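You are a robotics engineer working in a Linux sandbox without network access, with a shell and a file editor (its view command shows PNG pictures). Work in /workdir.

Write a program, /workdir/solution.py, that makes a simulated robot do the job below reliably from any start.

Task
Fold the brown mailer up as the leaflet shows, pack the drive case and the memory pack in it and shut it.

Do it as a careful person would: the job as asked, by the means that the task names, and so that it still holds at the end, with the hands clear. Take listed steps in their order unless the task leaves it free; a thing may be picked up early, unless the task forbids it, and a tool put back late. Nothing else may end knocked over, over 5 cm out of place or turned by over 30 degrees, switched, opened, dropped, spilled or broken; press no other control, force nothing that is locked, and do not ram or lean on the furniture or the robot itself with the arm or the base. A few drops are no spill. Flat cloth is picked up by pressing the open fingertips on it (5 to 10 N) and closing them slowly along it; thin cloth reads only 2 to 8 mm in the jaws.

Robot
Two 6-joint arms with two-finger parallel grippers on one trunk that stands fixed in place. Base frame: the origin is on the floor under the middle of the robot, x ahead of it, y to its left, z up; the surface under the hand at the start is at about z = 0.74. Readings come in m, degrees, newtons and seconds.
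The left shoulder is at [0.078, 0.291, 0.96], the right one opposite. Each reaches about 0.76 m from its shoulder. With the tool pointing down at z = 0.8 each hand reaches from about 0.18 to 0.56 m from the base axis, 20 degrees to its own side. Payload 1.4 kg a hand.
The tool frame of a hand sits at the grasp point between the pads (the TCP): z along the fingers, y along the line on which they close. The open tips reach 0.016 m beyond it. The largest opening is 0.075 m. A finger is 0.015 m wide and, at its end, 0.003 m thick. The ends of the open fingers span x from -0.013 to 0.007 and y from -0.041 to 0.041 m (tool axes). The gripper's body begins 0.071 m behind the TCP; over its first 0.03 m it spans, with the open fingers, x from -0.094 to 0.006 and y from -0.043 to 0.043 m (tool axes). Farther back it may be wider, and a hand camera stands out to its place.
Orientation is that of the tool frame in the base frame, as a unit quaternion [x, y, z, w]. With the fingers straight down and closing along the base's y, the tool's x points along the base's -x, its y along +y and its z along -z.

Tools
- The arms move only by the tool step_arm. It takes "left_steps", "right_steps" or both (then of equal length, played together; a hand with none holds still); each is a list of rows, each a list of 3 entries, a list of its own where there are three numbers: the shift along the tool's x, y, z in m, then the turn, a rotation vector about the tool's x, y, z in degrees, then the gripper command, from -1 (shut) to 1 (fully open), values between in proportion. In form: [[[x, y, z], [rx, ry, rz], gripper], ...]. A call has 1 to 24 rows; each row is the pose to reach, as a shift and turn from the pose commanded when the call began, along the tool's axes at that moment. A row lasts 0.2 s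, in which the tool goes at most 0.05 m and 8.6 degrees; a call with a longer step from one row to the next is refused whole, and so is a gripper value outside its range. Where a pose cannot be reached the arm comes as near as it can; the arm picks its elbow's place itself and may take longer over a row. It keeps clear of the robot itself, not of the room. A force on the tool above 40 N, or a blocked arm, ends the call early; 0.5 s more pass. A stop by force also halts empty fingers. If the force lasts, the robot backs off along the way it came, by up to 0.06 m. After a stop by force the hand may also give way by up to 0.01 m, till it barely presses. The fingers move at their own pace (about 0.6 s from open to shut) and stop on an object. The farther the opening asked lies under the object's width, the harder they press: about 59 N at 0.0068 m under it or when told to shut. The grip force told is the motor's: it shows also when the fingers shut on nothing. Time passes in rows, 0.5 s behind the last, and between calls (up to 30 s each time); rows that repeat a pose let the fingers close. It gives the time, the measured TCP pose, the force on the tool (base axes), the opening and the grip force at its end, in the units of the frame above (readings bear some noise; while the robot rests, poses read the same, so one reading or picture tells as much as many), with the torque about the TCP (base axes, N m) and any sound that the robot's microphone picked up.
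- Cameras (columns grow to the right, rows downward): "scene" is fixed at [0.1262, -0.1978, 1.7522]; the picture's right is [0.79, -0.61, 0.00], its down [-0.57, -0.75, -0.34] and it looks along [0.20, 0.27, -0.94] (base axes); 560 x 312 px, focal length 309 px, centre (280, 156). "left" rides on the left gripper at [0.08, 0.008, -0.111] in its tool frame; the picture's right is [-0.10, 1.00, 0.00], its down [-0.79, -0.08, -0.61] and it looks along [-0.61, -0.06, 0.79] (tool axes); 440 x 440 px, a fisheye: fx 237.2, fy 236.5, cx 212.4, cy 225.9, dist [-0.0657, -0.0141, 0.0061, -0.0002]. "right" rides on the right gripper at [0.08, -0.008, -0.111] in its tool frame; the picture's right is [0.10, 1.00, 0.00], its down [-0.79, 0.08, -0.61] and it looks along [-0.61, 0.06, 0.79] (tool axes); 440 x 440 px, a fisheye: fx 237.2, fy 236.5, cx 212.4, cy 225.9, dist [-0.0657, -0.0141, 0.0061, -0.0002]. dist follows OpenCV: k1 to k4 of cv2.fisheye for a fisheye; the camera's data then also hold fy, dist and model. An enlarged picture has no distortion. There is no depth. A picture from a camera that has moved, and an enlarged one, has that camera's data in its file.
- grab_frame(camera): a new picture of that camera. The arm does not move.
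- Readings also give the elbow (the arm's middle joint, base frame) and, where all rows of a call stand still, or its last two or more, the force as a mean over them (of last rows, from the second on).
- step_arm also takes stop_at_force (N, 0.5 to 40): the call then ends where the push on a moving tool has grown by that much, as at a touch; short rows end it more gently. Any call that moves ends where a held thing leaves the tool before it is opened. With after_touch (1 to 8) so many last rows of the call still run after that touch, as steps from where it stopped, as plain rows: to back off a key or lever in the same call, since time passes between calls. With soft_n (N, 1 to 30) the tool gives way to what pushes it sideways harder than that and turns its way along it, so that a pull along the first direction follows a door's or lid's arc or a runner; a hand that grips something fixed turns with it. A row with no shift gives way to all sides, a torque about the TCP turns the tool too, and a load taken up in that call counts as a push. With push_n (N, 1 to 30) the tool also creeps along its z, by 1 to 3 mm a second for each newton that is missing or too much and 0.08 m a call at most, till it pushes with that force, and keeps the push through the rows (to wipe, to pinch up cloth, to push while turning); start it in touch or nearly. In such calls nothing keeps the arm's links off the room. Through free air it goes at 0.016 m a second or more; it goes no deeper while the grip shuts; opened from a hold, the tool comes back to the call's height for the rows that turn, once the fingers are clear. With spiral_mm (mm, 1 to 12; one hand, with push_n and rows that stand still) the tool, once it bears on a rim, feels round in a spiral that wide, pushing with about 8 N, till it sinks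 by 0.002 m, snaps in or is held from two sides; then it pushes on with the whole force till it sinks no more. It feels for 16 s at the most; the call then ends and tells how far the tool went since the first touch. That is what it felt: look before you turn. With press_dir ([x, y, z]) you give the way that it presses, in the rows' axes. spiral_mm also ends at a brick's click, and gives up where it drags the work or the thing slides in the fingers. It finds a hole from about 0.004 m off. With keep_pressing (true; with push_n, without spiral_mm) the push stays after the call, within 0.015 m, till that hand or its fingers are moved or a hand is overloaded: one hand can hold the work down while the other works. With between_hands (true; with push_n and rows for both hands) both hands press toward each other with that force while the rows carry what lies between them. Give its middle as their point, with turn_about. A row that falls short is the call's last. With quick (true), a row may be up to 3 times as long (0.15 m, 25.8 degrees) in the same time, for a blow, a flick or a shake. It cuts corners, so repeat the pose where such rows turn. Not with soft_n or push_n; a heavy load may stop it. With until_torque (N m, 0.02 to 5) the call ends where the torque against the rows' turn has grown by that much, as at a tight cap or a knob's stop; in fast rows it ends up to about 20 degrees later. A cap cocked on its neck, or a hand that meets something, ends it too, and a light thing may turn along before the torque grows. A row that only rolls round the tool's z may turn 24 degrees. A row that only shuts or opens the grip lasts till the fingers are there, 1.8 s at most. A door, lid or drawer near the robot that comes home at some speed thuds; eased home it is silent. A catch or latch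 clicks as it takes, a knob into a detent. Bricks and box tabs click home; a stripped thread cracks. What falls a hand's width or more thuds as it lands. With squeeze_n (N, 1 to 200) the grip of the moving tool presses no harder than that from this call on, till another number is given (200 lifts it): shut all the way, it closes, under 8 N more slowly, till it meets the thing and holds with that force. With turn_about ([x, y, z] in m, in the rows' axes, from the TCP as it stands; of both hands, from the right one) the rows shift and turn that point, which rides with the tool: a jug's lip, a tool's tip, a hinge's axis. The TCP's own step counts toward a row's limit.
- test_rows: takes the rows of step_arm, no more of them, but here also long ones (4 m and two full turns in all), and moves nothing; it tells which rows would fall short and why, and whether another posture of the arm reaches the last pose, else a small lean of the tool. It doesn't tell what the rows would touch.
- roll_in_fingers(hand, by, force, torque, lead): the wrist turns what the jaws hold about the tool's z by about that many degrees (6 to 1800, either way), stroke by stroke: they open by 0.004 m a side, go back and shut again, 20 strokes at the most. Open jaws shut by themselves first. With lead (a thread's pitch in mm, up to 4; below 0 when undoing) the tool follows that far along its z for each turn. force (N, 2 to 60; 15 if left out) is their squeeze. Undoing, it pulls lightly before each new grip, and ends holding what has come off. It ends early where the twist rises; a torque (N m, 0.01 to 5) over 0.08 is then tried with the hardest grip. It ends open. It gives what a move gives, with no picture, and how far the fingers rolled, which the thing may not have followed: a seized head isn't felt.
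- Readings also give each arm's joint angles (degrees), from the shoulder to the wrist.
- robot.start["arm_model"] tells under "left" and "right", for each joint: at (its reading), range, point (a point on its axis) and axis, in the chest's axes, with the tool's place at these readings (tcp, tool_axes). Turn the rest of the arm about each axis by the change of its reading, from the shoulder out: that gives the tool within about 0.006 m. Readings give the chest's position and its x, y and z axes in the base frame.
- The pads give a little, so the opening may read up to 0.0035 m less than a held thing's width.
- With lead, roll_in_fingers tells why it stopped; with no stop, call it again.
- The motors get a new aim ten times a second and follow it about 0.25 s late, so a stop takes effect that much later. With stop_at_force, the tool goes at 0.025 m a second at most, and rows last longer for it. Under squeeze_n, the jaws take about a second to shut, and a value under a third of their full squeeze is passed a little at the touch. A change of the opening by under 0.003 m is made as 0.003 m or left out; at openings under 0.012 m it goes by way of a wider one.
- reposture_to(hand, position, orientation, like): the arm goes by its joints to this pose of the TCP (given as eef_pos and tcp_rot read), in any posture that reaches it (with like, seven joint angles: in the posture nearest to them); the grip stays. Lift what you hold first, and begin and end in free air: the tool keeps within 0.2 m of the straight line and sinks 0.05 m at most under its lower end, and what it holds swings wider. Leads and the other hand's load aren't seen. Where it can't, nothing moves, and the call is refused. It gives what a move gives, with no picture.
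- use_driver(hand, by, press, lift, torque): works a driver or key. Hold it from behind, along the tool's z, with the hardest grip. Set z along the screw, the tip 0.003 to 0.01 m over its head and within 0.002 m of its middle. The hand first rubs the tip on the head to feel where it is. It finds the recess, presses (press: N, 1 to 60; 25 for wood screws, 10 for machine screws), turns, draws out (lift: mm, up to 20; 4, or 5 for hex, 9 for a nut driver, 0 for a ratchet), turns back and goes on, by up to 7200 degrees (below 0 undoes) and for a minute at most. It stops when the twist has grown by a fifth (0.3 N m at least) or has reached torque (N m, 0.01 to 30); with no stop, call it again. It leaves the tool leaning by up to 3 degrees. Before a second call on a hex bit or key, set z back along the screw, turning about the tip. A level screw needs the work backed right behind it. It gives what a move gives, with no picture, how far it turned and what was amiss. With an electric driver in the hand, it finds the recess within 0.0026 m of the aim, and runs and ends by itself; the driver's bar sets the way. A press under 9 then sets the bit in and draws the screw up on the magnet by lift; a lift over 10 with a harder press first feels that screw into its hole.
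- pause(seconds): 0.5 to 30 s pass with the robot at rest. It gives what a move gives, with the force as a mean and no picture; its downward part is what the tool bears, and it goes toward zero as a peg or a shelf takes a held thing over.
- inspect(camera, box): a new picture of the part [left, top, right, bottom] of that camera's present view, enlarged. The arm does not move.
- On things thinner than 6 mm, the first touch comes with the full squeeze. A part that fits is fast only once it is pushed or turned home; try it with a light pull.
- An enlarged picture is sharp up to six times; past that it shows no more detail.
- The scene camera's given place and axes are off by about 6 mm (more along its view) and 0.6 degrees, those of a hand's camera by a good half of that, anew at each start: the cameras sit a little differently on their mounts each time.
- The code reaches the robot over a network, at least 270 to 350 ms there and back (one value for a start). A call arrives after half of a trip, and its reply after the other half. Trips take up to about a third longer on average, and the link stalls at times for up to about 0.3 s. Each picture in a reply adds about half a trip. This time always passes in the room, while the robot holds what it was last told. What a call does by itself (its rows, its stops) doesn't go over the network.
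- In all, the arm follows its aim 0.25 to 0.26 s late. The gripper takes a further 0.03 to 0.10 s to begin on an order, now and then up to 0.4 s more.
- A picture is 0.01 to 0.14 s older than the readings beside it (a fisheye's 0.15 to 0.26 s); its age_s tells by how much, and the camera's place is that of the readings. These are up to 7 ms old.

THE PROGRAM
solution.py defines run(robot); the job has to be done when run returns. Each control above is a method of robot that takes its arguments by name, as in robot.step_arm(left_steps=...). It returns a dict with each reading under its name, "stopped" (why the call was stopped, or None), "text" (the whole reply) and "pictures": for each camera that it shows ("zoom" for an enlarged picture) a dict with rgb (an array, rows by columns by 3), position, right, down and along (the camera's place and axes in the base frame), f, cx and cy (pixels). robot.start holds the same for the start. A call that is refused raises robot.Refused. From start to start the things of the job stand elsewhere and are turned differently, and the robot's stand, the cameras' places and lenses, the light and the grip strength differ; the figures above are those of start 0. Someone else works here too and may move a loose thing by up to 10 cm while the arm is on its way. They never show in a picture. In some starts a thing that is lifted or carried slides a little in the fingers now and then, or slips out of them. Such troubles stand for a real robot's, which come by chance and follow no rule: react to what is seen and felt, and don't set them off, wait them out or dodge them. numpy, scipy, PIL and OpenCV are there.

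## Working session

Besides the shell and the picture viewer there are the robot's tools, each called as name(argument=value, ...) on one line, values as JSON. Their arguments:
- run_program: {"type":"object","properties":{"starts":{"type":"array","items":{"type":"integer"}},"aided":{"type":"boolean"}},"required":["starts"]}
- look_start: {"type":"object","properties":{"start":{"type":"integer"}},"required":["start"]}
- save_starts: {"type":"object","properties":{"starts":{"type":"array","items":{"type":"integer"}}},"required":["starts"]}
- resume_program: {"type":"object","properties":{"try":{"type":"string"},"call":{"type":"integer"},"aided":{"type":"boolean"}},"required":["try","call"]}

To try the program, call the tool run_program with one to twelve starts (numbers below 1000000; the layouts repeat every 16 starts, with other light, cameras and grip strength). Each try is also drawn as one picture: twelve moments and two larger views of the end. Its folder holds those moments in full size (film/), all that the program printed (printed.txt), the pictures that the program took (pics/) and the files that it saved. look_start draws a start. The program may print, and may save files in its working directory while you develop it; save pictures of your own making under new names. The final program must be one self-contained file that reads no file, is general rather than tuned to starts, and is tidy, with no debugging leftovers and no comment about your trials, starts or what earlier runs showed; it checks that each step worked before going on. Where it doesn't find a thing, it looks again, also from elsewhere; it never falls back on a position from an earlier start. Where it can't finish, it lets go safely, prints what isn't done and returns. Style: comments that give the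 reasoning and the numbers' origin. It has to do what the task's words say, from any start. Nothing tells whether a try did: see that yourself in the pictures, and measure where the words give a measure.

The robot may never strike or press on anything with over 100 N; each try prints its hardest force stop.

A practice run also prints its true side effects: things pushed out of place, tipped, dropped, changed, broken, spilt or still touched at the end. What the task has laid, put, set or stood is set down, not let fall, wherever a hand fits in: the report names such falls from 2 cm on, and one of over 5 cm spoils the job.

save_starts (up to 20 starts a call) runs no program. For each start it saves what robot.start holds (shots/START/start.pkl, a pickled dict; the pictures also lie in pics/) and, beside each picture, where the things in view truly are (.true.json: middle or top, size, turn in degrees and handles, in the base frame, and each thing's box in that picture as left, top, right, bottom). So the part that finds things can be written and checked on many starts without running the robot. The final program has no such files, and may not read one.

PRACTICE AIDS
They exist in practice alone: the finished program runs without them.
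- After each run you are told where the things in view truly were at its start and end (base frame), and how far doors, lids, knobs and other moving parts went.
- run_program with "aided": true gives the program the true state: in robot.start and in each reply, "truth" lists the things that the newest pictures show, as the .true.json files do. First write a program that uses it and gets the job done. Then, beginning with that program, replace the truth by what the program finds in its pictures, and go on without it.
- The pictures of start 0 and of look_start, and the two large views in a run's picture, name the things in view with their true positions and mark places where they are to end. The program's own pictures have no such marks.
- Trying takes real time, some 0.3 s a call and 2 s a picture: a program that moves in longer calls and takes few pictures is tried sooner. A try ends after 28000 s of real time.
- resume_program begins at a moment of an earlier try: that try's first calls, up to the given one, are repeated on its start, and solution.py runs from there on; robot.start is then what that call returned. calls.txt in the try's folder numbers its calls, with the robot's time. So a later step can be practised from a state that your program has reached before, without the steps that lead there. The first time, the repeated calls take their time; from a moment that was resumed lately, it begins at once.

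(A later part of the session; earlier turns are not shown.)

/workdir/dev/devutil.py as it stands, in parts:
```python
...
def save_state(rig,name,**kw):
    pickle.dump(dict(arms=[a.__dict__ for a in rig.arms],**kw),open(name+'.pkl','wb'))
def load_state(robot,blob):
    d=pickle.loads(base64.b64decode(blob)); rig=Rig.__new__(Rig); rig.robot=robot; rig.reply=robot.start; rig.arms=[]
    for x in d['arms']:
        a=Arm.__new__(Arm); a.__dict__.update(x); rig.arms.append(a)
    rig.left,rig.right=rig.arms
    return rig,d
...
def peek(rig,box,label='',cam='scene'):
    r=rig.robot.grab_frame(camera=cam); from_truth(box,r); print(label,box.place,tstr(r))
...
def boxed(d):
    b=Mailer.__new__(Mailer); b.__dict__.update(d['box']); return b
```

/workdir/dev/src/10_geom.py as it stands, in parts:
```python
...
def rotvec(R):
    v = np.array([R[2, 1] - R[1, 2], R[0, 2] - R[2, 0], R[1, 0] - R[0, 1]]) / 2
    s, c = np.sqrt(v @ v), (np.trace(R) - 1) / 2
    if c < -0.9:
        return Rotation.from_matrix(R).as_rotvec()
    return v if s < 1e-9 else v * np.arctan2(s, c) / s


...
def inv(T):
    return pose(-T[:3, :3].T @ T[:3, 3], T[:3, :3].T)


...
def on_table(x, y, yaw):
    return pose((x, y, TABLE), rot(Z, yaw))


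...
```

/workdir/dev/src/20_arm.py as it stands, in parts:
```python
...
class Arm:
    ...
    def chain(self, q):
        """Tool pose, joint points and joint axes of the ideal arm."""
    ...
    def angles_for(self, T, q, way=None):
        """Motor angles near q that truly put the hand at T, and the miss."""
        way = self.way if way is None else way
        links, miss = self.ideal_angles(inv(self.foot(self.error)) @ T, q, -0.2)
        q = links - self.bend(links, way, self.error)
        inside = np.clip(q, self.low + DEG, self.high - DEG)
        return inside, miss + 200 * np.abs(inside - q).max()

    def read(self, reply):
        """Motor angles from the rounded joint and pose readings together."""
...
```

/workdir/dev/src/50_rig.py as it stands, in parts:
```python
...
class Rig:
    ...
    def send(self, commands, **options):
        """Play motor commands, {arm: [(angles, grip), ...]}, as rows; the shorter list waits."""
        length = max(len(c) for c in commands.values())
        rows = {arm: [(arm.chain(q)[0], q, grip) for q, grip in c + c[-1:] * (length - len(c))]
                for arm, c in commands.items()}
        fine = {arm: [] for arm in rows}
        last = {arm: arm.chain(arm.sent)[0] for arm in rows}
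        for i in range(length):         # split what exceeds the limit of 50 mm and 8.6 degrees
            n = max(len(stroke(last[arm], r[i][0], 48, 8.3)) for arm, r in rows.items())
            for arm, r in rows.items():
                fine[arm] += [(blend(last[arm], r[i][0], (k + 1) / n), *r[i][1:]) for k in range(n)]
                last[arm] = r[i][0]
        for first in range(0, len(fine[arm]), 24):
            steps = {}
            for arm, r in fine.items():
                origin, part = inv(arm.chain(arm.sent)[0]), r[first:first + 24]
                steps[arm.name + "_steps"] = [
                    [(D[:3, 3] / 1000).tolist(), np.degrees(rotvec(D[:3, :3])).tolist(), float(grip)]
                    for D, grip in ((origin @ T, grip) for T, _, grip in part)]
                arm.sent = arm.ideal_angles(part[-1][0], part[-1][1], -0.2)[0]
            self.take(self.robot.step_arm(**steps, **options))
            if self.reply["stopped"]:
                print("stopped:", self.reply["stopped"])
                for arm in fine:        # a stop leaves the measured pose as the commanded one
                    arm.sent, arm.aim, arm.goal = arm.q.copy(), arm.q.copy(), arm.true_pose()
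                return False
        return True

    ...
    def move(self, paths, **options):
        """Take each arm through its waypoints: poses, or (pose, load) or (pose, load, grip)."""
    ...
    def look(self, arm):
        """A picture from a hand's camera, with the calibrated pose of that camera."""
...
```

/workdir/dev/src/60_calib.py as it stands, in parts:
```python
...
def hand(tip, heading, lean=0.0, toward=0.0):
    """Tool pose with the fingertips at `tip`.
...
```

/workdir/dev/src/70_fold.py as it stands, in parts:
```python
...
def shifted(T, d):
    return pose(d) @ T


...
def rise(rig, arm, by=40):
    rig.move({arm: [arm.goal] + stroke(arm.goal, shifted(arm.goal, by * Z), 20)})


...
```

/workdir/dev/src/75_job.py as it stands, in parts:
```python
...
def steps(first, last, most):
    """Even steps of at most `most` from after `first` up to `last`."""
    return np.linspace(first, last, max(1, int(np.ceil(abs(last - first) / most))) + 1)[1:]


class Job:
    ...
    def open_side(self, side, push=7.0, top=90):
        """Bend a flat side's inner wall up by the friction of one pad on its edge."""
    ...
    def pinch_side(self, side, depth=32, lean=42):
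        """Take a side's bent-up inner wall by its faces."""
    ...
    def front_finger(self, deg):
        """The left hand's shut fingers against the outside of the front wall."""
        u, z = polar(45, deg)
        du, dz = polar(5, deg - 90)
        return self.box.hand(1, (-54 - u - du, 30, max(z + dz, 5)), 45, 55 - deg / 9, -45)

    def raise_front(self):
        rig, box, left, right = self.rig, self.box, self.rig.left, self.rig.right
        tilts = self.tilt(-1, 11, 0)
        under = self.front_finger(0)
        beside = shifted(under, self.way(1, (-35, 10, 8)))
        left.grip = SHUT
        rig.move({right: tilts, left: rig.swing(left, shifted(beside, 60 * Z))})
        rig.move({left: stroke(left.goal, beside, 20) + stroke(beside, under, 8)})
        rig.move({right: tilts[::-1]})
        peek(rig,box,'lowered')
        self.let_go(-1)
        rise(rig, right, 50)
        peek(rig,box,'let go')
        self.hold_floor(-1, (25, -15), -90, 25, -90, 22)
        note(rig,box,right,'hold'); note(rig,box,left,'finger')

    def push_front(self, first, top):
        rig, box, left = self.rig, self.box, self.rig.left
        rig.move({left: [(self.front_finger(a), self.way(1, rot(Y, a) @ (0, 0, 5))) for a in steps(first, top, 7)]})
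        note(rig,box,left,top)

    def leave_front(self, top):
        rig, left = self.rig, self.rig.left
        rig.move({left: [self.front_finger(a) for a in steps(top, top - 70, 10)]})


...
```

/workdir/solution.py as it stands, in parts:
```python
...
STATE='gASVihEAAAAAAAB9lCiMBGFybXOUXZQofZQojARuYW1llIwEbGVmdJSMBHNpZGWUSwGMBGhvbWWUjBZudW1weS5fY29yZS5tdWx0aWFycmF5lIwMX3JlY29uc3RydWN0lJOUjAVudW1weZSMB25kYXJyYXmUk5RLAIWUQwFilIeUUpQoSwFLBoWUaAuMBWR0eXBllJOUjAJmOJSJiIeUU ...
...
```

View /workdir/runs/025_start3/film.png

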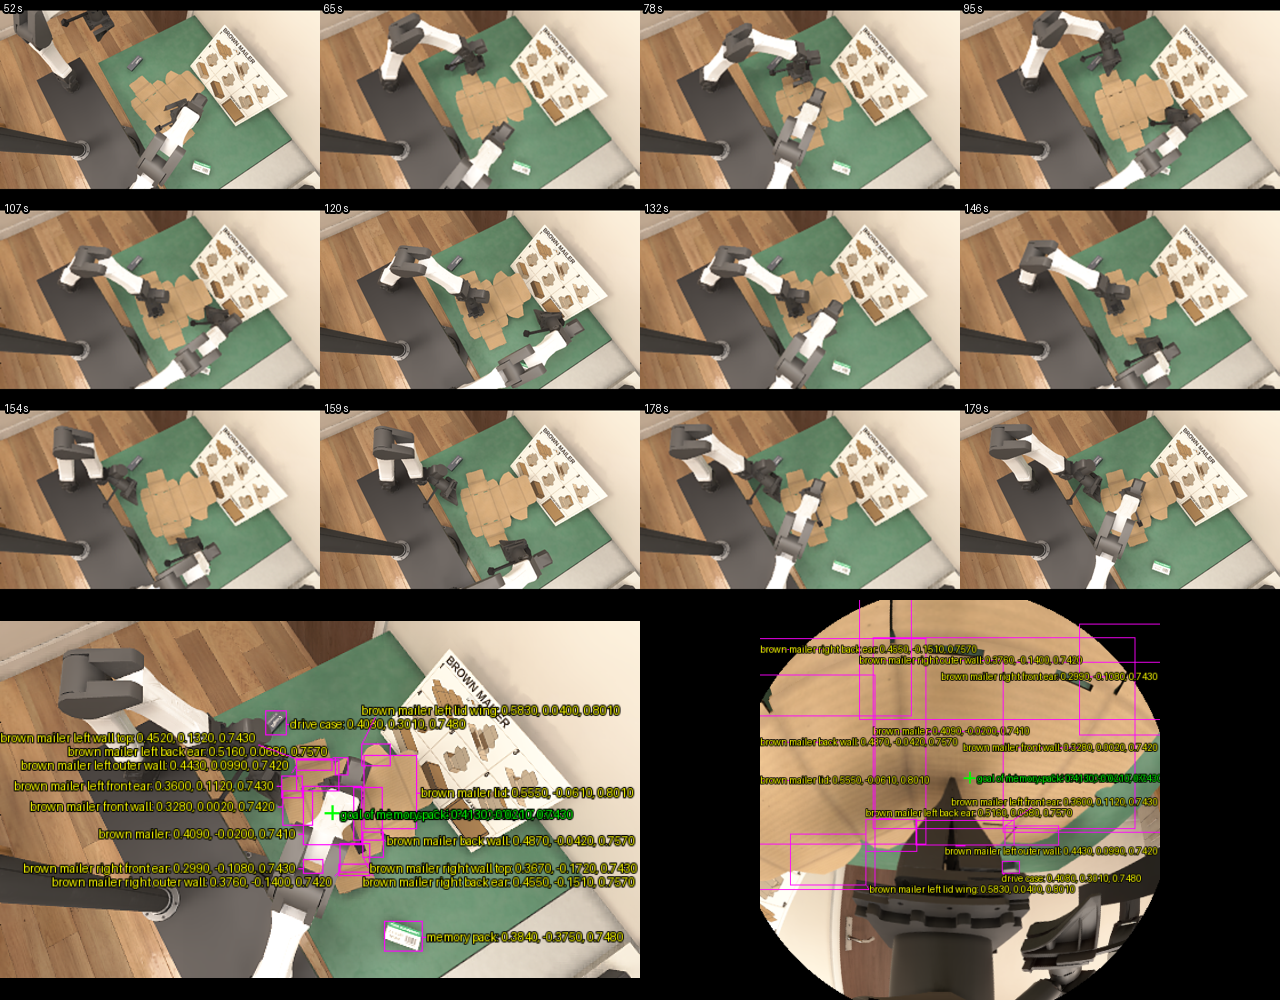

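```bash
cd /workdir; cat runs/025_start3/printed.txt | cut -c1-260; tail -30 runs/025_start3/calls.txt | cut -c1-300; cat dev/devutil.py; cat dev/off.py; cat dev/clear.py; cat dev/p3.py
```

```text
   top [  -1.6 -165.9   47.9] [-1.1 -2.6  0.7] [387 -12 741 y-10 t0] front=1 back=32 feL=1 beL=1 topL=5 feR=1 outerR=6 topR=18 innerR=60
opened [376.8 -10.8 -10. ] [387 -12 741 y-10 t0] front=1 back=32 feL=1 beL=1 topL=5 feR=1 topR=6 innerR=29
2.1
shifted [396.2 -15.6 -14.9] [406 -17 742 y-15 t0] front=1 back=31 feL=1 beL=1 topL=5 feR=1 outerR=2 topR=9 innerR=37
lowered [399.  -18.6 -15.5] [409 -20 742 y-16 t0] front=1 back=31 feL=1 topL=5 innerL=28 feR=1 outerR=2 topR=9 innerR=37
let go [399.  -18.6 -15.5] [409 -20 741 y-16 t0] front=1 back=31 feL=1 topL=5 innerL=28 feR=1 topR=7 innerR=29
   hold [17.6  7.8 -2.1] [-0.9 -0.7 23.4] [409 -20 741 y-16 t0] front=1 back=31 feL=1 beL=1 topL=5 feR=1 topR=7
   finger [-139.8   41.1   60.1] [-0.2  0.8  0.4] [409 -20 741 y-16 t0] front=1 back=31 feL=1 beL=1 topL=5 feR=1 topR=7
   20 [-112.2   32.4   97.9] [-0.7  0.6 -2.9] [409 -20 741 y-16 t0] front=1 back=31 feL=1 beL=1 topL=5 feR=1 topR=7
   40 [-97.8  34.1 115.4] [-0.3 -0.5 -1.2] [409 -20 741 y-16 t0] front=1 back=31 feL=1 beL=1 topL=5 feR=1 topR=7
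   70 [-76.6  40.4 125.3] [-0.7 -0.5 -1.4] [409 -20 741 y-16 t0] front=1 back=31 feL=1 beL=1 topL=5 feR=1 topR=7
   100 [-60.3  47.2 115.1] [-3.   0.8  0.7] [409 -20 741 y-16 t0] front=1 back=31 feL=1 beL=1 topL=5 feR=1 topR=7
   120 [-55.   49.9 100.1] [-2.2  1.2  0.8] [409 -20 741 y-16 t0] front=1 back=31 feL=1 beL=1 topL=5 feR=1 topR=7
   135 [-54.3  52.1  85.6] [-1.3  0.3  0. ] [409 -20 741 y-16 t0] front=1 back=31 feL=1 beL=1 topL=5 innerL=28 feR=1 topR=7
front [399.  -18.6 -15.5] [409 -20 741 y-16 t0] front=1 back=31 feL=1 beL=1 topL=5 feR=1 topR=7
52 117.3 s step_arm
53 119.2 s step_arm
54 119.6 s grab_frame
55 121.4 s step_arm
56 125.8 s step_arm
57 131.6 s step_arm
58 132.9 s step_arm
59 136.1 s step_arm
60 136.5 s grab_frame
61 141.3 s step_arm
62 143.3 s step_arm
63 145.5 s step_arm
64 146.0 s grab_frame
65 151.1 s step_arm
66 152.2 s step_arm
67 154.3 s step_arm
68 154.7 s grab_frame
69 157.2 s step_arm
70 158.9 s step_arm
71 159.3 s grab_frame
72 164.9 s step_arm
73 166.6 s step_arm
74 168.1 s step_arm
75 170.1 s step_arm
76 172.0 s step_arm
77 173.5 s step_arm
78 174.9 s step_arm
79 175.3 s grab_frame
80 177.9 s step_arm
81 178.3 s grab_frame
# ---- development helpers
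import pickle, base64
np.set_printoptions(precision=1,suppress=True,linewidth=200)
def tname(k):
    if isinstance(k,tuple): return 'brown mailer '+('left ' if k[1]>0 else 'right ')+{'outer':'outer wall','top':'wall top','inner':'inner wall','wing':'lid wing'}.get(k[0],k[0])
    return 'brown mailer '+{'front':'front wall','back':'back wall','flap':'tuck flap'}.get(k,k)
def short(k): return (k[0].replace('front ear','fe').replace('back ear','be')+('L' if k[1]>0 else 'R')) if isinstance(k,tuple) else k
def truth_of(r): return {t['name']:t for t in r.get('truth',[])}
def tstr(r,all=False):
    T=truth_of(r); m=T.get('brown mailer')
    s=f"[{m['centre'][0]*1000:.0f} {m['centre'][1]*1000:.0f} {m['centre'][2]*1000:.0f} y{m['yaw']+90:.0f} t{m['tilt']}] " if m else ''
    return s+' '.join(f"{short(k)}={T[tname(k)]['now']:.0f}" for k in PANELS if tname(k) in T and (all or abs(T[tname(k)]['now'])>0.9))
def true_place(r):
    T=truth_of(r); m=T['brown mailer']; return np.array([m['centre'][0]*1000,m['centre'][1]*1000,m['yaw']+90.])
def save_state(rig,name,**kw):
    pickle.dump(dict(arms=[a.__dict__ for a in rig.arms],**kw),open(name+'.pkl','wb'))
def load_state(robot,blob):
    d=pickle.loads(base64.b64decode(blob)); rig=Rig.__new__(Rig); rig.robot=robot; rig.reply=robot.start; rig.arms=[]
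    for x in d['arms']:
        a=Arm.__new__(Arm); a.__dict__.update(x); rig.arms.append(a)
    rig.left,rig.right=rig.arms
    return rig,d
def true_frame(r):
    T=truth_of(r); m=T.get('brown mailer')
    if not m: return None
    A=[(0,0)];B=[m['centre'][:2]]
    for k,p in (('front',(-54,0)),('back',(54,0)),(('outer',1),(0,93)),(('outer',-1),(0,-93))):
        if tname(k) in T: A.append(p);B.append(T[tname(k)]['pivot'][:2])
    A=np.array(A,float);B=np.array(B)*1000; a=A-A.mean(0);b=B-B.mean(0); y0=(m['yaw']+90)*DEG
    yaw=np.degrees(np.arctan2((a[:,0]*b[:,1]-a[:,1]*b[:,0]).sum()+8000*np.sin(y0),(a*b).sum()+8000*np.cos(y0)))
    return on_table(*(B.mean(0)-rot(Z,yaw)[:2,:2]@A.mean(0)),yaw)
def from_truth(box,r):
    F=true_frame(r)
    if F is not None:
        if not hasattr(box,'G'): box.G=box.frame@inv(F)
        F=box.G@F; box.place=np.r_[F[:2,3],np.degrees(np.arctan2(F[1,0],F[0,0]))]
    T=truth_of(r)
    for k in box.fold:
        if tname(k) in T: box.fold[k]=T[tname(k)]['now']
def peek(rig,box,label='',cam='scene'):
    r=rig.robot.grab_frame(camera=cam); from_truth(box,r); print(label,box.place,tstr(r))
def note(rig,box,arm,label,pt=(0,0,TIP)):
    print('  ',label,apply(inv(box.frame),apply(arm.true_pose(),pt)),box.frame[:3,:3].T@arm.force,tstr(rig.reply))
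def boxed(d):
    b=Mailer.__new__(Mailer); b.__dict__.update(d['box']); return b
# offline access to the sources
import glob,pickle
exec(''.join(open(f).read() for f in sorted(glob.glob('/workdir/dev/src/[1-8]*.py')))+open('/workdir/dev/devutil.py').read())
def offline(path):
    class Rb: start={}
    return load_state(Rb,base64.b64encode(open(path,'rb').read()))
# offline clearance checks: exec after off.py
from scipy.spatial import cKDTree
def box_pts(x0,x1,y0,y1,z0,z1,st=8):
    g=[np.linspace(a,b,max(2,int((b-a)/st)+1)) for a,b in ((x0,x1),(y0,y1),(z0,z1))]
    P=np.stack(np.meshgrid(*g,indexing='ij'),-1).reshape(-1,3)
    return P[(P[:,0]==x0)|(P[:,0]==x1)|(P[:,1]==y0)|(P[:,1]==y1)|(P[:,2]==z0)|(P[:,2]==z1)]
def _finger():
    out=[]
    for z in np.r_[np.arange(16,-30,-2.),np.arange(-30,-72,-4.)]:
        x0=np.interp(z,[-71,-50,-28,16],[-94,-94,-48,-5]); t=np.interp(z,[-71,-62,-45,-16,-9,16],[30,30,21,8.7,6.4,2.4])
        for x in np.linspace(x0,6.5,max(3,int((6.5-x0)/4))): out+=[(x,0,z),(x,t,z)]
    return np.array(out)
FING=_finger()
BODY=np.r_[box_pts(-94,6,-48,48,-105,-71),box_pts(-78,-10,-34,34,-160,-105)]
def hand_parts(arm,T,g):
    cam=np.r_[box_pts(70,100,-16,16,-138,-102)+(0,8*arm.side,0),box_pts(-10,70,-8,8,-135,-118)]
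    f=FING+(0,g/2,0); F=np.r_[f,f*(1,-1,1)]; tip=F[:,2]>6
    return {'tip':apply(T,F[tip]),'fing':apply(T,F[~tip]),'body':apply(T,BODY),'cam':apply(T,cam)}
def link_pts(arm,q):
    T,p,a=arm.chain(q+arm.bend(q,arm.way,arm.error)); F=arm.foot(arm.error)
    L=[p[2],p[3],p[4],apply(T,(-44,0,-150))]
    return apply(F,np.concatenate([np.linspace(a,b,12) for a,b in zip(L,L[1:])]))
def poly_dist(poly,Q):
    a=np.array(poly,float); b=np.roll(a,-1,0); d=b-a
    t=np.clip(((Q[:,None]-a)*d).sum(2)/(d*d).sum(1),0,1); D=np.linalg.norm(Q[:,None]-a-t[...,None]*d,axis=2).min(1)
    up=(a[:,1]>Q[:,1:2])!=(b[:,1]>Q[:,1:2]); xx=a[:,0]+(Q[:,1:2]-a[:,1])*d[:,0]/np.where(d[:,1]==0,1e-9,d[:,1])
    return np.where((up&(Q[:,:1]<xx)).sum(1)%2==1,-D,D)
def panel_gap(box,P):
    res={}
    for k,T in box.panel_poses().items():
        Q=apply(inv(T),P); h=np.abs(Q[:,2]-THICK/2)-THICK/2; near=h<40
        if not near.any(): continue
        d=poly_dist(PANELS[k][3],Q[near,:2]); res[k]=np.hypot(np.maximum(d,0),np.maximum(h[near],0)).min()
    return res
def report(rig,box,hands,label='',lim=8):
    """hands: {arm:(T,opening)}"""
    s=label; clouds={}
    for arm,(T,g) in hands.items():
        q,m=arm.angles_for(T,getattr(arm,'last',arm.aim))
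        if m>1: q,m=arm.angles_for(T,arm.home)
        if m<1: arm.last=q
        parts=hand_parts(arm,T,g); lk=link_pts(arm,q); clouds[arm]=(np.concatenate(list(parts.values())),lk)
        s+=f" | {arm.name[0].upper()} q={np.degrees(q).round().astype(int).tolist()}"+(f" MISS {m:.0f}" if m>1 else '')
        for n,P in parts.items():
            near=[f"{short(k)}:{v:.0f}" for k,v in panel_gap(box,P).items() if v<(lim if n!='tip' else 3)]
            if n!='tip' and P[:,2].min()-TABLE<(lim if n!='fing' else 1): near.append(f"table:{P[:,2].min()-TABLE:.0f}")
            if near: s+=f" {n}({','.join(near)})"
        A=clouds[arm][0]; d=np.hypot(np.maximum(A[:,0]-135,0),np.maximum(np.abs(A[:,2]-895)-25,0)).min()
        if d<30: s+=f" base:{d:.0f}"
    if len(clouds)==2:
        (A,la),(B,lb)=clouds.values(); ta,tb=cKDTree(A),cKDTree(B)
        s+=f" | hands {ta.query(B)[0].min():.0f} links {min(ta.query(lb)[0].min()-38,tb.query(la)[0].min()-38,cKDTree(la).query(lb)[0].min()-76):.0f}"
    print(s)
def draw(rig,box,hands,name='/workdir/pics/m.png',sc=1.0):
    ims=[]; c=np.r_[box.place[:2],TABLE]
    for ax in ((-Y,-X,(300,260)),(X,-Z,(300,400)),(-Y,-Z,(300,400))):
        im=np.full((460,600,3),255,np.uint8); pr=lambda P:(np.c_[(P-c)@ax[0],(P-c)@ax[1]]*sc+ax[2]).round().astype(np.int32)
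        for arm,(T,g) in hands.items():
            for p in pr(np.concatenate(list(hand_parts(arm,T,g).values()))): cv2.circle(im,tuple(map(int,p)),0,(200,0,0) if arm.side>0 else (0,0,200))
            cv2.polylines(im,[pr(link_pts(arm,arm.angles_for(T,getattr(arm,'last',arm.aim))[0]))],False,(120,120,120),3)
        for k,T in box.panel_poses().items(): cv2.polylines(im,[pr(apply(T,np.c_[np.array(PANELS[k][3]),np.full(len(PANELS[k][3]),1.4)]))],True,(0,110,160),1)
        ims.append(im)
    cv2.imwrite(name,np.hstack(ims))
def _grid(poly,st=5):
    a=np.array(poly,float); lo,hi=a.min(0),a.max(0)
    G=np.stack(np.meshgrid(np.arange(lo[0],hi[0],st),np.arange(lo[1],hi[1],st)),-1).reshape(-1,2)
    G=np.r_[G[poly_dist(poly,G)<0],along_edges([poly+poly[:1]],st)[0]]
    return np.c_[G,np.full(len(G),1.4)]
GRID={k:_grid(p[3]) for k,p in PANELS.items()}
def cloud(folds,skip=()):
    """raised parts of the mailer, in its own frame (with table at TABLE)"""
    b=Mailer((0,0,0)); out=[np.array([[0,0,-1e3]])]
    for f in folds:
        for k,T in b.panel_poses(f).items():
            if k not in skip: P=apply(T,GRID[k]); out.append(P[P[:,2]>TABLE+5])
    return np.concatenate(out)
def hand_cloud(arm,T,g): return np.concatenate(list(hand_parts(arm,T,g).values()))
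def margins(arm,T0,places):
    worst=1e9; base=1e9
    for pl in places:
        T=on_table(*pl)@inv(on_table(0,0,0))@T0; q,m=arm.angles_for(T,arm.home)
        if m>1: return -m,0
        worst=min(worst,np.degrees(np.minimum(q-arm.low,arm.high-q)).min(),np.degrees(q[2])-20)
        A=np.r_[apply(T,[(100,0,-120),(-94,0,-90),(0,45,-90),(0,-45,-90)])]; K=link_pts(arm,q)
        dd=lambda A:np.hypot(np.maximum(A[:,0]-135,0),np.maximum(np.abs(A[:,2]-895)-25,0)).min()
        base=min(base,dd(A)-15,dd(K[12:])-38)
    return worst,base
def search(arm,make,ranges,obst,others=None,g=0,places=((335,0,-15),(430,0,-15)),n=400,cost=lambda x:0,seed=0):
    """make(box,x)->T or list of T; maximise clearance"""
    rng=np.random.default_rng(seed); lo,hi=np.array(ranges,float).T; b=Mailer((0,0,0)); to=cKDTree(obst); th=cKDTree(others) if others is not None else None
    def ev(x,bar):
        Ts=make(b,x); Ts=Ts if isinstance(Ts,list) else [Ts]; c=h=t=99
        for T in Ts:
            p=hand_parts(arm,T,g); F=p['fing']; Ft=apply(inv(T),F)[:,2]; A=np.r_[p['body'],p['cam']]
            c=min(c,to.query(A,distance_upper_bound=60)[0].min(),(to.query(F,distance_upper_bound=60)[0]*np.maximum(1,40/(16-Ft))).min())
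            t=min(t,A[:,2].min()-TABLE-3,((F[:,2]-TABLE)*np.maximum(1,60/(16-Ft))).min())
            if th is not None: h=min(h,th.query(np.r_[A,F],distance_upper_bound=99)[0].min())
        sc=lambda j,bs:min(c/15,t/12,h/40,j/15,bs/30,1.3)+0.02*min(c/15,2)+0.02*min(h/40,2)-cost(x)
        if sc(99,99)<bar: return -9,None
        j,bs=np.min([margins(arm,T,places) for T in Ts],0)
        return sc(j,bs),dict(card=c,table=t,hand=h,joint=j,base=bs)
    best=(-9,None,lo)
    for i in range(n):
        x=rng.uniform(lo,hi) if i<n//2 else np.clip(best[2]+rng.normal(size=len(lo))*(hi-lo)*rng.choice([.02,.06]),lo,hi)
        s,info=ev(x,best[0])
        if s>best[0]: best=(s,info,x)
    print(round(best[0],2),best[2].round(),{k:round(float(v)) for k,v in best[1].items()}); return best[2]
exec(open('/workdir/dev/off.py').read()); exec(open('/workdir/dev/clear.py').read())
rig,d=offline('/workdir/runs/006_start3/cal.pkl'); L,R=rig.arms
cs=lambda a:(np.cos(a*DEG),np.sin(a*DEG))
for pl in ((325,-20,-15),(420,-20,-15)):
    print(pl); b=Mailer(pl); L.last=L.home;R.last=R.home
    for s,A,B in ((1,L,R),(-1,R,L)):
      for a in (0,60,100):
        c,si=cs(a); b.fold['top',s]=b.fold['inner',s]=a/2
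        report(rig,b,{A:(b.hand(s,(0,157.6+62*c,62*si*(1 if a<70 else .7)),0,5,-90,PAD),76),B:(b.hand(-s,(0,10,THICK),-20,20,-80),0)},f'open{a}')
      b.fold['top',s]=b.fold['inner',s]=25; c,si=cs(52)
      report(rig,b,{A:(b.hand(s,(0,157.6+25*c,25*si),0,38,-90),24)},'pinch')
      b.fold['top',s]=b.fold['inner',s]=0
    L.last=L.home;R.last=R.home
    for a,tw in ((4,-70),(40,-80),(80,-90)):
        c,si=cs(a+4); b.fold['back']=a-2; b.fold['lid']=8
        report(rig,b,{R:(b.hand(-1,(54+180*c+6*si,60,180*si-6*c),tw+90,55,tw),0),L:(b.hand(1,(-25,0,THICK),-20,25,-70),0)},f'lid{a}')
    c,si=cs(52); b.fold['top',1]=b.fold['inner',1]=25
    for a,tw in ((45,-100),(90,-105),(140,-105)):
        c,si=cs(a+4); b.fold['back']=a; b.fold['lid']=7
        report(rig,b,{R:(b.hand(-1,(54+130*c+4*si,60,130*si-4*c),tw+90,55,tw),0),L:(b.hand(1,(0,157.6+25*cs(52)[0],25*cs(52)[1]),0,38,-90),0)},f'over{a}')
b=Mailer((400,-20,-15)); b.fold['back']=45;L.last=L.home;R.last=R.home
for a,ln in ((0,55),(40,50),(90,45),(140,40)):
    c,si=cs(a); b.fold['front']=max(a,20)
    report(rig,b,{L:(b.hand(1,(-54-45*c-5*si,30,45*si-5*c+(8 if a==0 else 0)),45,ln,-45),0),R:(b.hand(-1,(25,-10,THICK),-20,25,-90),0)},f'front{a}')
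```

View /workdir/start0/pics/000_scene.png

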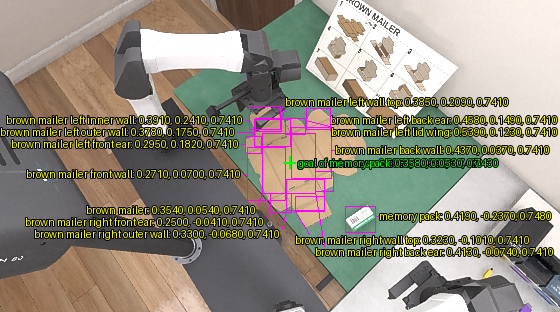

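```bash
cd /workdir; cat dev/build.sh; cat dev/src/60_calib.py dev/src/30_view.py; cat > dev/e14.py <<'EOF'
def rows_to(arm,Ts):
    o=inv(arm.chain(arm.sent)[0]); q=arm.aim; out=[]
    for T in Ts:
        q=arm.angles_for(T,q)[0]; D=o@arm.chain(q)[0]
        out.append([(D[:3,3]/1000).tolist(),np.degrees(rotvec(D[:3,:3])).tolist(),-1.0])
    return out
def run(robot):
    rig,d=load_state(robot,STATE); L,R=rig.arms; box=boxed(d); J=Job(rig,box)
    rise(rig,R,60)
    J.open_side(-1); J.pinch_side(-1)
    rise(rig,L,60)
    goal=np.array([400,-15,-15.]); A=box.frame; T0=R.goal
    rig.move({R:[on_table(*(box.place+(goal-box.place)*f))@inv(A)@T0 for f in steps(0,1,.15)]}); box.place=goal
    peek(rig,box,'shifted')
    print(rig.reply['text'])
    save_state(rig,'s',box=box.__dict__)
    for head,lean,tw in ((45,55,-45),(45,45,-45),(45,35,-45),(30,55,-60),(15,55,-75),(0,55,-90),(0,45,0),(0,35,0),(-45,45,-45),(-20,45,-20),(90,45,-20),(60,45,-30)):
        T=box.hand(1,(-99,30,5),head,lean,tw)
        r=robot.test_rows(left_steps=rows_to(L,[shifted(T,80*Z),shifted(T,40*Z),T]))
        print(head,lean,tw,np.degrees(L.angles_for(T,L.home)[0]).round(),r['text'][:400])
EOF
dev/build.sh dev/e14.py runs/024_start3/s.pkl
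```

```text
#!/bin/bash
# build.sh experiment.py [state.pkl]
cd /workdir
cat dev/src/[1-8]*.py dev/devutil.py > solution.py
if [ -n "$2" ]; then echo "STATE='$(base64 -w0 $2)'" >> solution.py; fi
cat $1 >> solution.py
python3 -m py_compile solution.py
# ------------------------------------------------------------------ calibration

def hand(tip, heading, lean=0.0, toward=0.0):
    """Tool pose with the fingertips at `tip`.

    The camera looks toward `heading` (degrees about z); the fingers point down, and by `lean`
    degrees toward the direction `toward`.
    """
    R = rot(rot(Z, toward) @ -Y, lean) @ rot(Z, heading) @ DOWN
    return pose(np.asarray(tip, float) - TIP * R[:, 2], R)


def park(rig, *arms):
    rig.move({arm: rig.swing(arm, hand((280, 430 * arm.side, 960), 0)) for arm in arms})


def calibrate(rig, place):
    """Picture the flat blank from several postures of each arm and fit the arms' errors."""
    sights, seats = [], {}
    middle = apply(on_table(*place), (60, 0, 0))
    park(rig, *rig.arms)
    for arm in rig.arms:
        s, views = arm.side, []
        # (x, y from the blank's middle, height, heading, lean, toward), as for the left arm
        for dx, dy, z, heading, lean, toward in (
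                (-90, 120, 130, -50, 0, 0), (-120, 20, 70, -10, 25, 0), (-60, 150, 60, -110, 35, -90),
                (20, 100, 90, -150, 10, -120), (-20, 30, 70, -70, 20, -30), (-130, -40, 70, 30, 30, -40),
                (-80, 80, 100, 10, 20, -100)):
            T = hand(middle + (dx, s * dy, z), s * heading, lean, s * toward)
            if arm.angles_for(T, arm.aim)[1] > 1:
                print("skip", arm.name, dx, dy)
                continue
            rig.move({arm: rig.swing(arm, T) + [T]})
            view = rig.look(arm)
            guess = inv(on_table(*place)) @ view.camera
            tries = [(0, 0)] if views else [(0, 0), (4, 0), (-4, 0), (0, 4), (0, -4)]
            camera, info, count = max(
                (camera_from_blank(view, guess @ twist(np.array([0, 0, 0, a, b, 0]) * DEG))
                 for a, b in tries), key=lambda fit: fit[2])
            print(arm.name, count, gap(guess, camera)[:3])
            if count > 100:
                views.append(view)
                sights.append((arm, view.q, view.way, camera, info))
                if len(views) == 1:
                    place = fit_arms(rig.arms, sights, seats, place, np.array([8, 8, 1.]))[0]
        seats[arm] = seat_from_fingers(arm, views)
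        park(rig, arm)
    place, r = fit_arms(rig.arms, sights, seats, place, np.array([8, 8, 1.]))
    print("calibration", place, r.reshape(-1, 6).std(0))
    for arm in rig.arms:
        arm.goal = arm.true_pose(arm.aim)
    return place


# ------------------------------------------------------------------ pictures

TIP = 16.0      # the fingertips end this far beyond the tool's origin


def stated_pose(picture):
    axes = np.array([picture["right"], picture["down"], picture["along"]], float).T
    return pose(np.array(picture["position"]) * 1000, Rotation.from_matrix(axes).as_matrix())


class View:
    """A picture with its lens and the best known pose of its camera."""

    def __init__(self, picture, camera=None):
        self.lens, self.rgb = picture, np.asarray(picture["rgb"])
        self.camera = stated_pose(picture) if camera is None else camera
        smooth = cv2.GaussianBlur(self.rgb.astype(np.float32), (0, 0), 0.6)
        self.light = smooth.sum(2)
        self.red = smooth[..., 0] - smooth[..., 1]      # above zero on card, below on the mat

    def project(self, P, camera=None):
        lens = self.lens
        x, y, z = apply(inv(self.camera if camera is None else camera), np.atleast_2d(P)).T
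        if "dist" in lens:
            r, k = np.hypot(x, y), lens["dist"]
            a = np.arctan2(r, z)
            a2 = a * a
            s = a * (1 + a2 * (k[0] + a2 * (k[1] + a2 * (k[2] + a2 * k[3])))) / (r + 1e-9)
        else:
            s = 1 / np.maximum(z, 1e-3)
        return np.c_[lens["cx"] + lens["f"] * x * s, lens["cy"] + lens.get("fy", lens["f"]) * y * s]

    @staticmethod
    def sample(image, uv):
        """Values at picture coordinates, in which a pixel's middle is at 0.5."""
        return map_coordinates(image, [uv[..., 1] - .5, uv[..., 0] - .5], order=1, cval=0)

    def across(self, P, way, out, camera=None):
        """Where edge points appear, and the normal of the edge there on the side of `out`."""
        uv = self.project(P, camera)
        t = self.project(P + way, camera) - uv
        n = unit(np.c_[t[:, 1], -t[:, 0]] + 1e-9)
        return uv, n * np.sign(((self.project(P + out, camera) - uv) * n).sum(1))[:, None]


def strongest_step(profile, allowed, offsets, least):
    """Place of the steepest allowed fall in each profile, sampled every half pixel."""
    fall = profile[:, 4:-8] - profile[:, 8:-4]
    offsets = offsets[6:-6]
    score = np.where(allowed, fall, 0) * (1 - 0.3 * (offsets / offsets[-1]) ** 2)
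    rows, k = np.arange(len(fall)), score.argmax(1)
    found = (score[rows, k] > least) & (k > 0) & (k < len(offsets) - 1)
    k = np.clip(k, 1, len(offsets) - 2)
    a, b, c = fall[rows, k - 1], fall[rows, k], fall[rows, k + 1]
    return offsets[k] + 0.5 * np.clip((a - c) / np.minimum(2 * (a - 2 * b + c), -1e-6), -1, 1), found


def card_edges(view, uv, n, reach):
    """How far along n from uv brown card gives way to green mat, and where it does at all."""
    offsets = np.arange(-reach - 3, reach + 3.01, 0.5)
    at = uv[:, None] + offsets[None, :, None] * n[:, None]
    red = view.sample(view.red, at)
    hue = red / (view.sample(view.light, at) + 60)
    return strongest_step(red, (hue[:, :-12] > 0.02) & (hue[:, 12:] < -0.025), offsets, 10)


def finger_edges(view, uv, n, reach):
    """The same for a dark finger against anything lighter."""
    offsets = np.arange(-reach - 3, reach + 3.01, 0.5)
    light = view.sample(view.light, uv[:, None] + offsets[None, :, None] * n[:, None])
    return strongest_step(-light, light[:, :-12] < 0.75 * light[:, 12:], offsets, 25)


def solve_robust(residual, x, steps, pull, scale, rounds=4):
    """Gauss-Newton that lets residuals far over `scale` go.

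    `pull` is the prior as (mean, spread). Returns the solution, its information matrix and
    the residuals.
    """
    mean, spread = pull
    for _ in range(rounds):
        r = residual(x)
        J = np.array([(residual(x + d) - r) / d.sum() for d in np.diag(steps)]).T
        weighted = J / (scale ** 2 + r ** 2)[:, None]
        info = weighted.T @ J
        x = x - np.linalg.solve(info + np.diag(spread ** -2.0),
                                weighted.T @ r + (x - mean) / spread ** 2)
    return x, info, residual(x)
```

resume_program(try="024_start3", call=54, aided=true)

```text
start 3: the program ran to its end; ended at 151 s after 21 calls; force stops 0; side effects: mailer right inner is still touched; picture: runs/026_start3/film.png
truly, at the start (base frame, m): brown mailer middle [0.383, -0.011, 0.741], turned -83.0 degrees; drive case middle [0.408, 0.301, 0.748], turned -161.0 degrees; brown mailer inside top [0.387, -0.011, 0.743], turned -83.0 degrees; memory pack middle [0.384, -0.375, 0.748], turned -52.0 degrees; brown mailer right inner wall middle [0.408, -0.201, 0.741], turned to 0.0 degrees (shut 90.0, open 0.0); brown mailer right wall top middle [0.404, -0.168, 0.741], turned to 0.0 degrees (shut 90.0, open 0.0); brown mailer right front ear middle [0.316, -0.135, 0.741], turned to -0.0 degrees (shut 90.0, open 0.0); brown mailer right outer wall middle [0.4, -0.134, 0.741], turned to -0.0 degrees (shut 90.0, open 0.0); brown mailer left front ear middle [0.286, 0.091, 0.741], turned to -0.0 degrees (shut 90.0, open 0.0); brown mailer right back ear middle [0.481, -0.113, 0.741], turned to 0.0 degrees (shut 90.0, open 0.0); brown mailer left outer wall middle [0.367, 0.112, 0.741], turned to -0.0 degrees (shut 90.0, open 0.0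); brown mailer left wall top middle [0.363, 0.145, 0.741], turned to 0.0 degrees (shut 90.0, open 0.0); brown mailer left inner wall middle [0.358, 0.178, 0.741], turned to 0.0 degrees (shut 90.0, open 0.0); brown mailer front wall middle [0.3, -0.022, 0.741], turned to 0.0 degrees (shut 90.0, open 0.0); brown mailer back wall middle [0.467, 0.0, 0.741], turned to -0.0 degrees (shut 90.0, open 0.0); brown mailer left back ear middle [0.451, 0.112, 0.741], turned to 0.0 degrees (shut 90.0, open 0.0)
truly, at the end (base frame, m): brown mailer middle [0.406, -0.017, 0.742], turned -105.0 degrees; drive case middle [0.408, 0.301, 0.748], turned -161.0 degrees; brown mailer inside top [0.41, -0.018, 0.743], turned -105.0 degrees; memory pack middle [0.384, -0.375, 0.748], turned -52.0 degrees; brown mailer right inner wall middle [0.359, -0.192, 0.767], turned to 34.5 degrees (shut 90.0, open 0.0); brown mailer right wall top middle [0.365, -0.17, 0.744], turned to 12.3 degrees (shut 90.0, open 0.0); brown mailer right outer wall middle [0.374, -0.137, 0.742], turned to 0.9 degrees (shut 90.0, open 0.0); brown mailer front wall middle [0.325, 0.005, 0.743], turned to 1.2 degrees (shut 90.0, open 0.0); brown mailer right back ear middle [0.453, -0.147, 0.756], turned to 0.0 degrees (shut 90.0, open 0.0); brown mailer right front ear middle [0.296, -0.106, 0.743], turned to 1.0 degrees (shut 90.0, open 0.0); brown mailer left front ear middle [0.355, 0.114, 0.744], turned to 1.2 degrees (shut 90.0, open 0.0); brown mailer back wall middle [0.484, -0.038, 0.757], turned to 31.2 degrees (shut 90.0, open 0.0); brown mailer left outer wall middle [0.438, 0.103, 0.742], turned to 0.5 degrees (shut 90.0, open 0.0); brown mailer right lid wing middle [0.525, -0.157, 0.8], turned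 to 0.0 degrees (shut 90.0, open 0.0); brown mailer left back ear middle [0.512, 0.072, 0.757], turned to 1.2 degrees (shut 90.0, open 0.0); brown mailer left wall top middle [0.447, 0.135, 0.743], turned to 5.0 degrees (shut 90.0, open 0.0)
truly, parts that move: brown mailer right inner wall turns from 90 (shut) to 0 (open) degrees: 0 at the start, 0 to 55.1 on the way, 34.5 at the end; brown mailer right wall top turns from 90 (shut) to 0 (open) degrees: 0 at the start, 0 to 24.5 on the way, 12.3 at the end; brown mailer right front ear turns from 90 (shut) to 0 (open) degrees: -0 at the start, -0 to 1.1 on the way, 1 at the end; brown mailer right outer wall turns from 90 (shut) to 0 (open) degrees: -0 at the start, -0 to 6.4 on the way, 0.9 at the end; brown mailer left front ear turns from 90 (shut) to 0 (open) degrees: -0 at the start, -0 to 1.3 on the way, 1.2 at the end; brown mailer right back ear turns from 90 (shut) to 0 (open) degrees: 0 at the start, 0 to 0 on the way, 0 at the end; brown mailer left outer wall turns from 90 (shut) to 0 (open) degrees: -0 at the start, -0 to 0.6 on the way, 0.5 at the end; brown mailer left wall top turns from 90 (shut) to 0 (open) degrees: 0 at the start, 0 to 5.1 on the way, 5 at the end
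42 y-15 t0] front=1 back=31 feL=1 beL=1 topL=5 feR=1 topR=12 innerR=34
t: 145.0
left_eef_pos: [0.3569, -0.0139, 0.824]
left_tcp_rot: [0.753, 0.613, -0.115, 0.21]
left_ft_force: [0.1, -0.6, -1.1]
left_ft_torque: [-0.04, -0.01, 0.04]
left_opening: 0.0
left_grip_force: 44.9
left_joint angles: [45.3, 28.4, 0.0, 107.5, 20.7, 74.8, -53.3]
left_elbow: [0.1621, 0.1959, 1.192]
right_eef_pos: [0.3546, -0.2008, 0.7771]
right_tcp_rot: [0.123, 0.925, 0.356, 0.053]
right_ft_force: [0.6, 0.9, 0.3]
right_ft_torque: [-0.01, -0.01, 0.06]
right_opening: 0.0021
right_grip_force: 58.7
right_joint angles: [-3.7, 31.2, 0.0, 129.9, 7.9, 49.0, 15.5]
right_elbow: [0.2159, -0.3099, 1.186]
right joints allow a turn about the tool's z of: [100.0, -140.0]
chest position: [0.0003, -0.0, 0.9599]
chest axes: [[1.0, 0.0, 0.0], [0.0, 1.0, 0.0], [0.0, 0.0, 1.0]]
45 55 -45 [ 28.  44. 155. -72.  64.  72.] left hand would fall short: row 2, 3 (row 2: the arm would meet the robot's body; short by 0.006 m and 0.0 degrees; no clear posture reaches the last pose from here; it does with the tool turned by [-12.0, 0.0, -9.0] degrees about the base axes)
45 45 -45 [ 30.  34. 151. -48.  69.  69.] every row is in reach
45 35 -45 [ 33.  28. 144. -26.  74.  69.] every row is in reach
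30 55 -60 [ 23.  42. 146. -52.  49.  55.] every row is in reach
15 55 -75 [ 21.  42. 133. -25.  39.  35.] every row is in reach
0 55 -90 [ 22.  47. 116.   5.  35.  12.] every row is in reach
0 45 0 [ 58.  26. 143. -28. 118.  35.] left hand would fall short: row 1, 2, 3 (row 1: the arm would meet the robot's body; short by 0.009 m and 11.0 degrees; no clear posture reaches the last pose from here; it does with the tool turned by [-10.0, 2.0, -11.0] degrees about the base axes)
0 35 0 [ 54.  25. 135. -12. 110.  35.] left hand would fall short: row 2, 3 (row 2: the arm would meet the robot's body; short by 0.019 m and 0.0 degrees; no clear posture reaches the last pose from here; it does with the tool turned by [-6.0, 12.0, -7.0] degrees about the base axes)
-45 45 -45 [ 42.  25. 149. -41.  77. -11.] every row is in reach
-20 45 -20 [ 51.  25. 149. -41. 101.  13.] every row is in reach
90 45 -20 [ 44.  38. 160. -65.  96. 117.] every row is in reach
60 45 -30 [ 37.  34. 156. -58.  84.  86.] left hand would fall short: row 3 (row 3: the arm would meet the robot's body; short by 0.023 m and 0.0 degrees; no clear posture reaches the last pose from here; it does with the tool turned by [-7.0, 7.0, -11.0] degrees about the base axes)
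```

```bash
cd /workdir; grep -n grab runs/026_start3/calls.txt | tail -2
python3 - <<'EOF'
import re
p='/workdir/dev/src/50_rig.py'; s=open(p).read()
s=s.replace('''            if self.reply["stopped"]:
                print("stopped:", self.reply["stopped"])''','''            extra = [l for l in self.reply["text"].splitlines() if not l.startswith(("t:", "left_", "right_", "chest", "left joints", "right joints", "truth"))]
            if extra:
                print("TEXT", extra)
            if self.reply["stopped"]:
                print("stopped:", self.reply["stopped"])''')
open(p,'w').write(s)
p='/workdir/dev/src/75_job.py'; s=open(p).read()
s=s.replace("45, 55 - deg / 9, -45)","28, 52 - deg / 12, -62)").replace("(25, -15), -90, 25, -90, 22","(15, -15), -90, 25, -90, 24")
open(p,'w').write(s)
EOF
cat > dev/e15.py <<'EOF'
def run(robot):
    rig,d=load_state(robot,STATE); L,R=rig.arms; box=boxed(d); J=Job(rig,box)
    J.raise_front()
    a=0
    for b in (20,40,70,100,120,138):
        J.push_front(a,b); a=b
    rig.look(L)
    J.leave_front(a)
    peek(rig,box,'front')
    save_state(rig,'s',box=box.__dict__)
EOF
dev/build.sh dev/e15.py runs/026_start3/s.pkl
```

```text
54:54 119.6 s grab_frame
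63:63 145.4 s grab_frame
```

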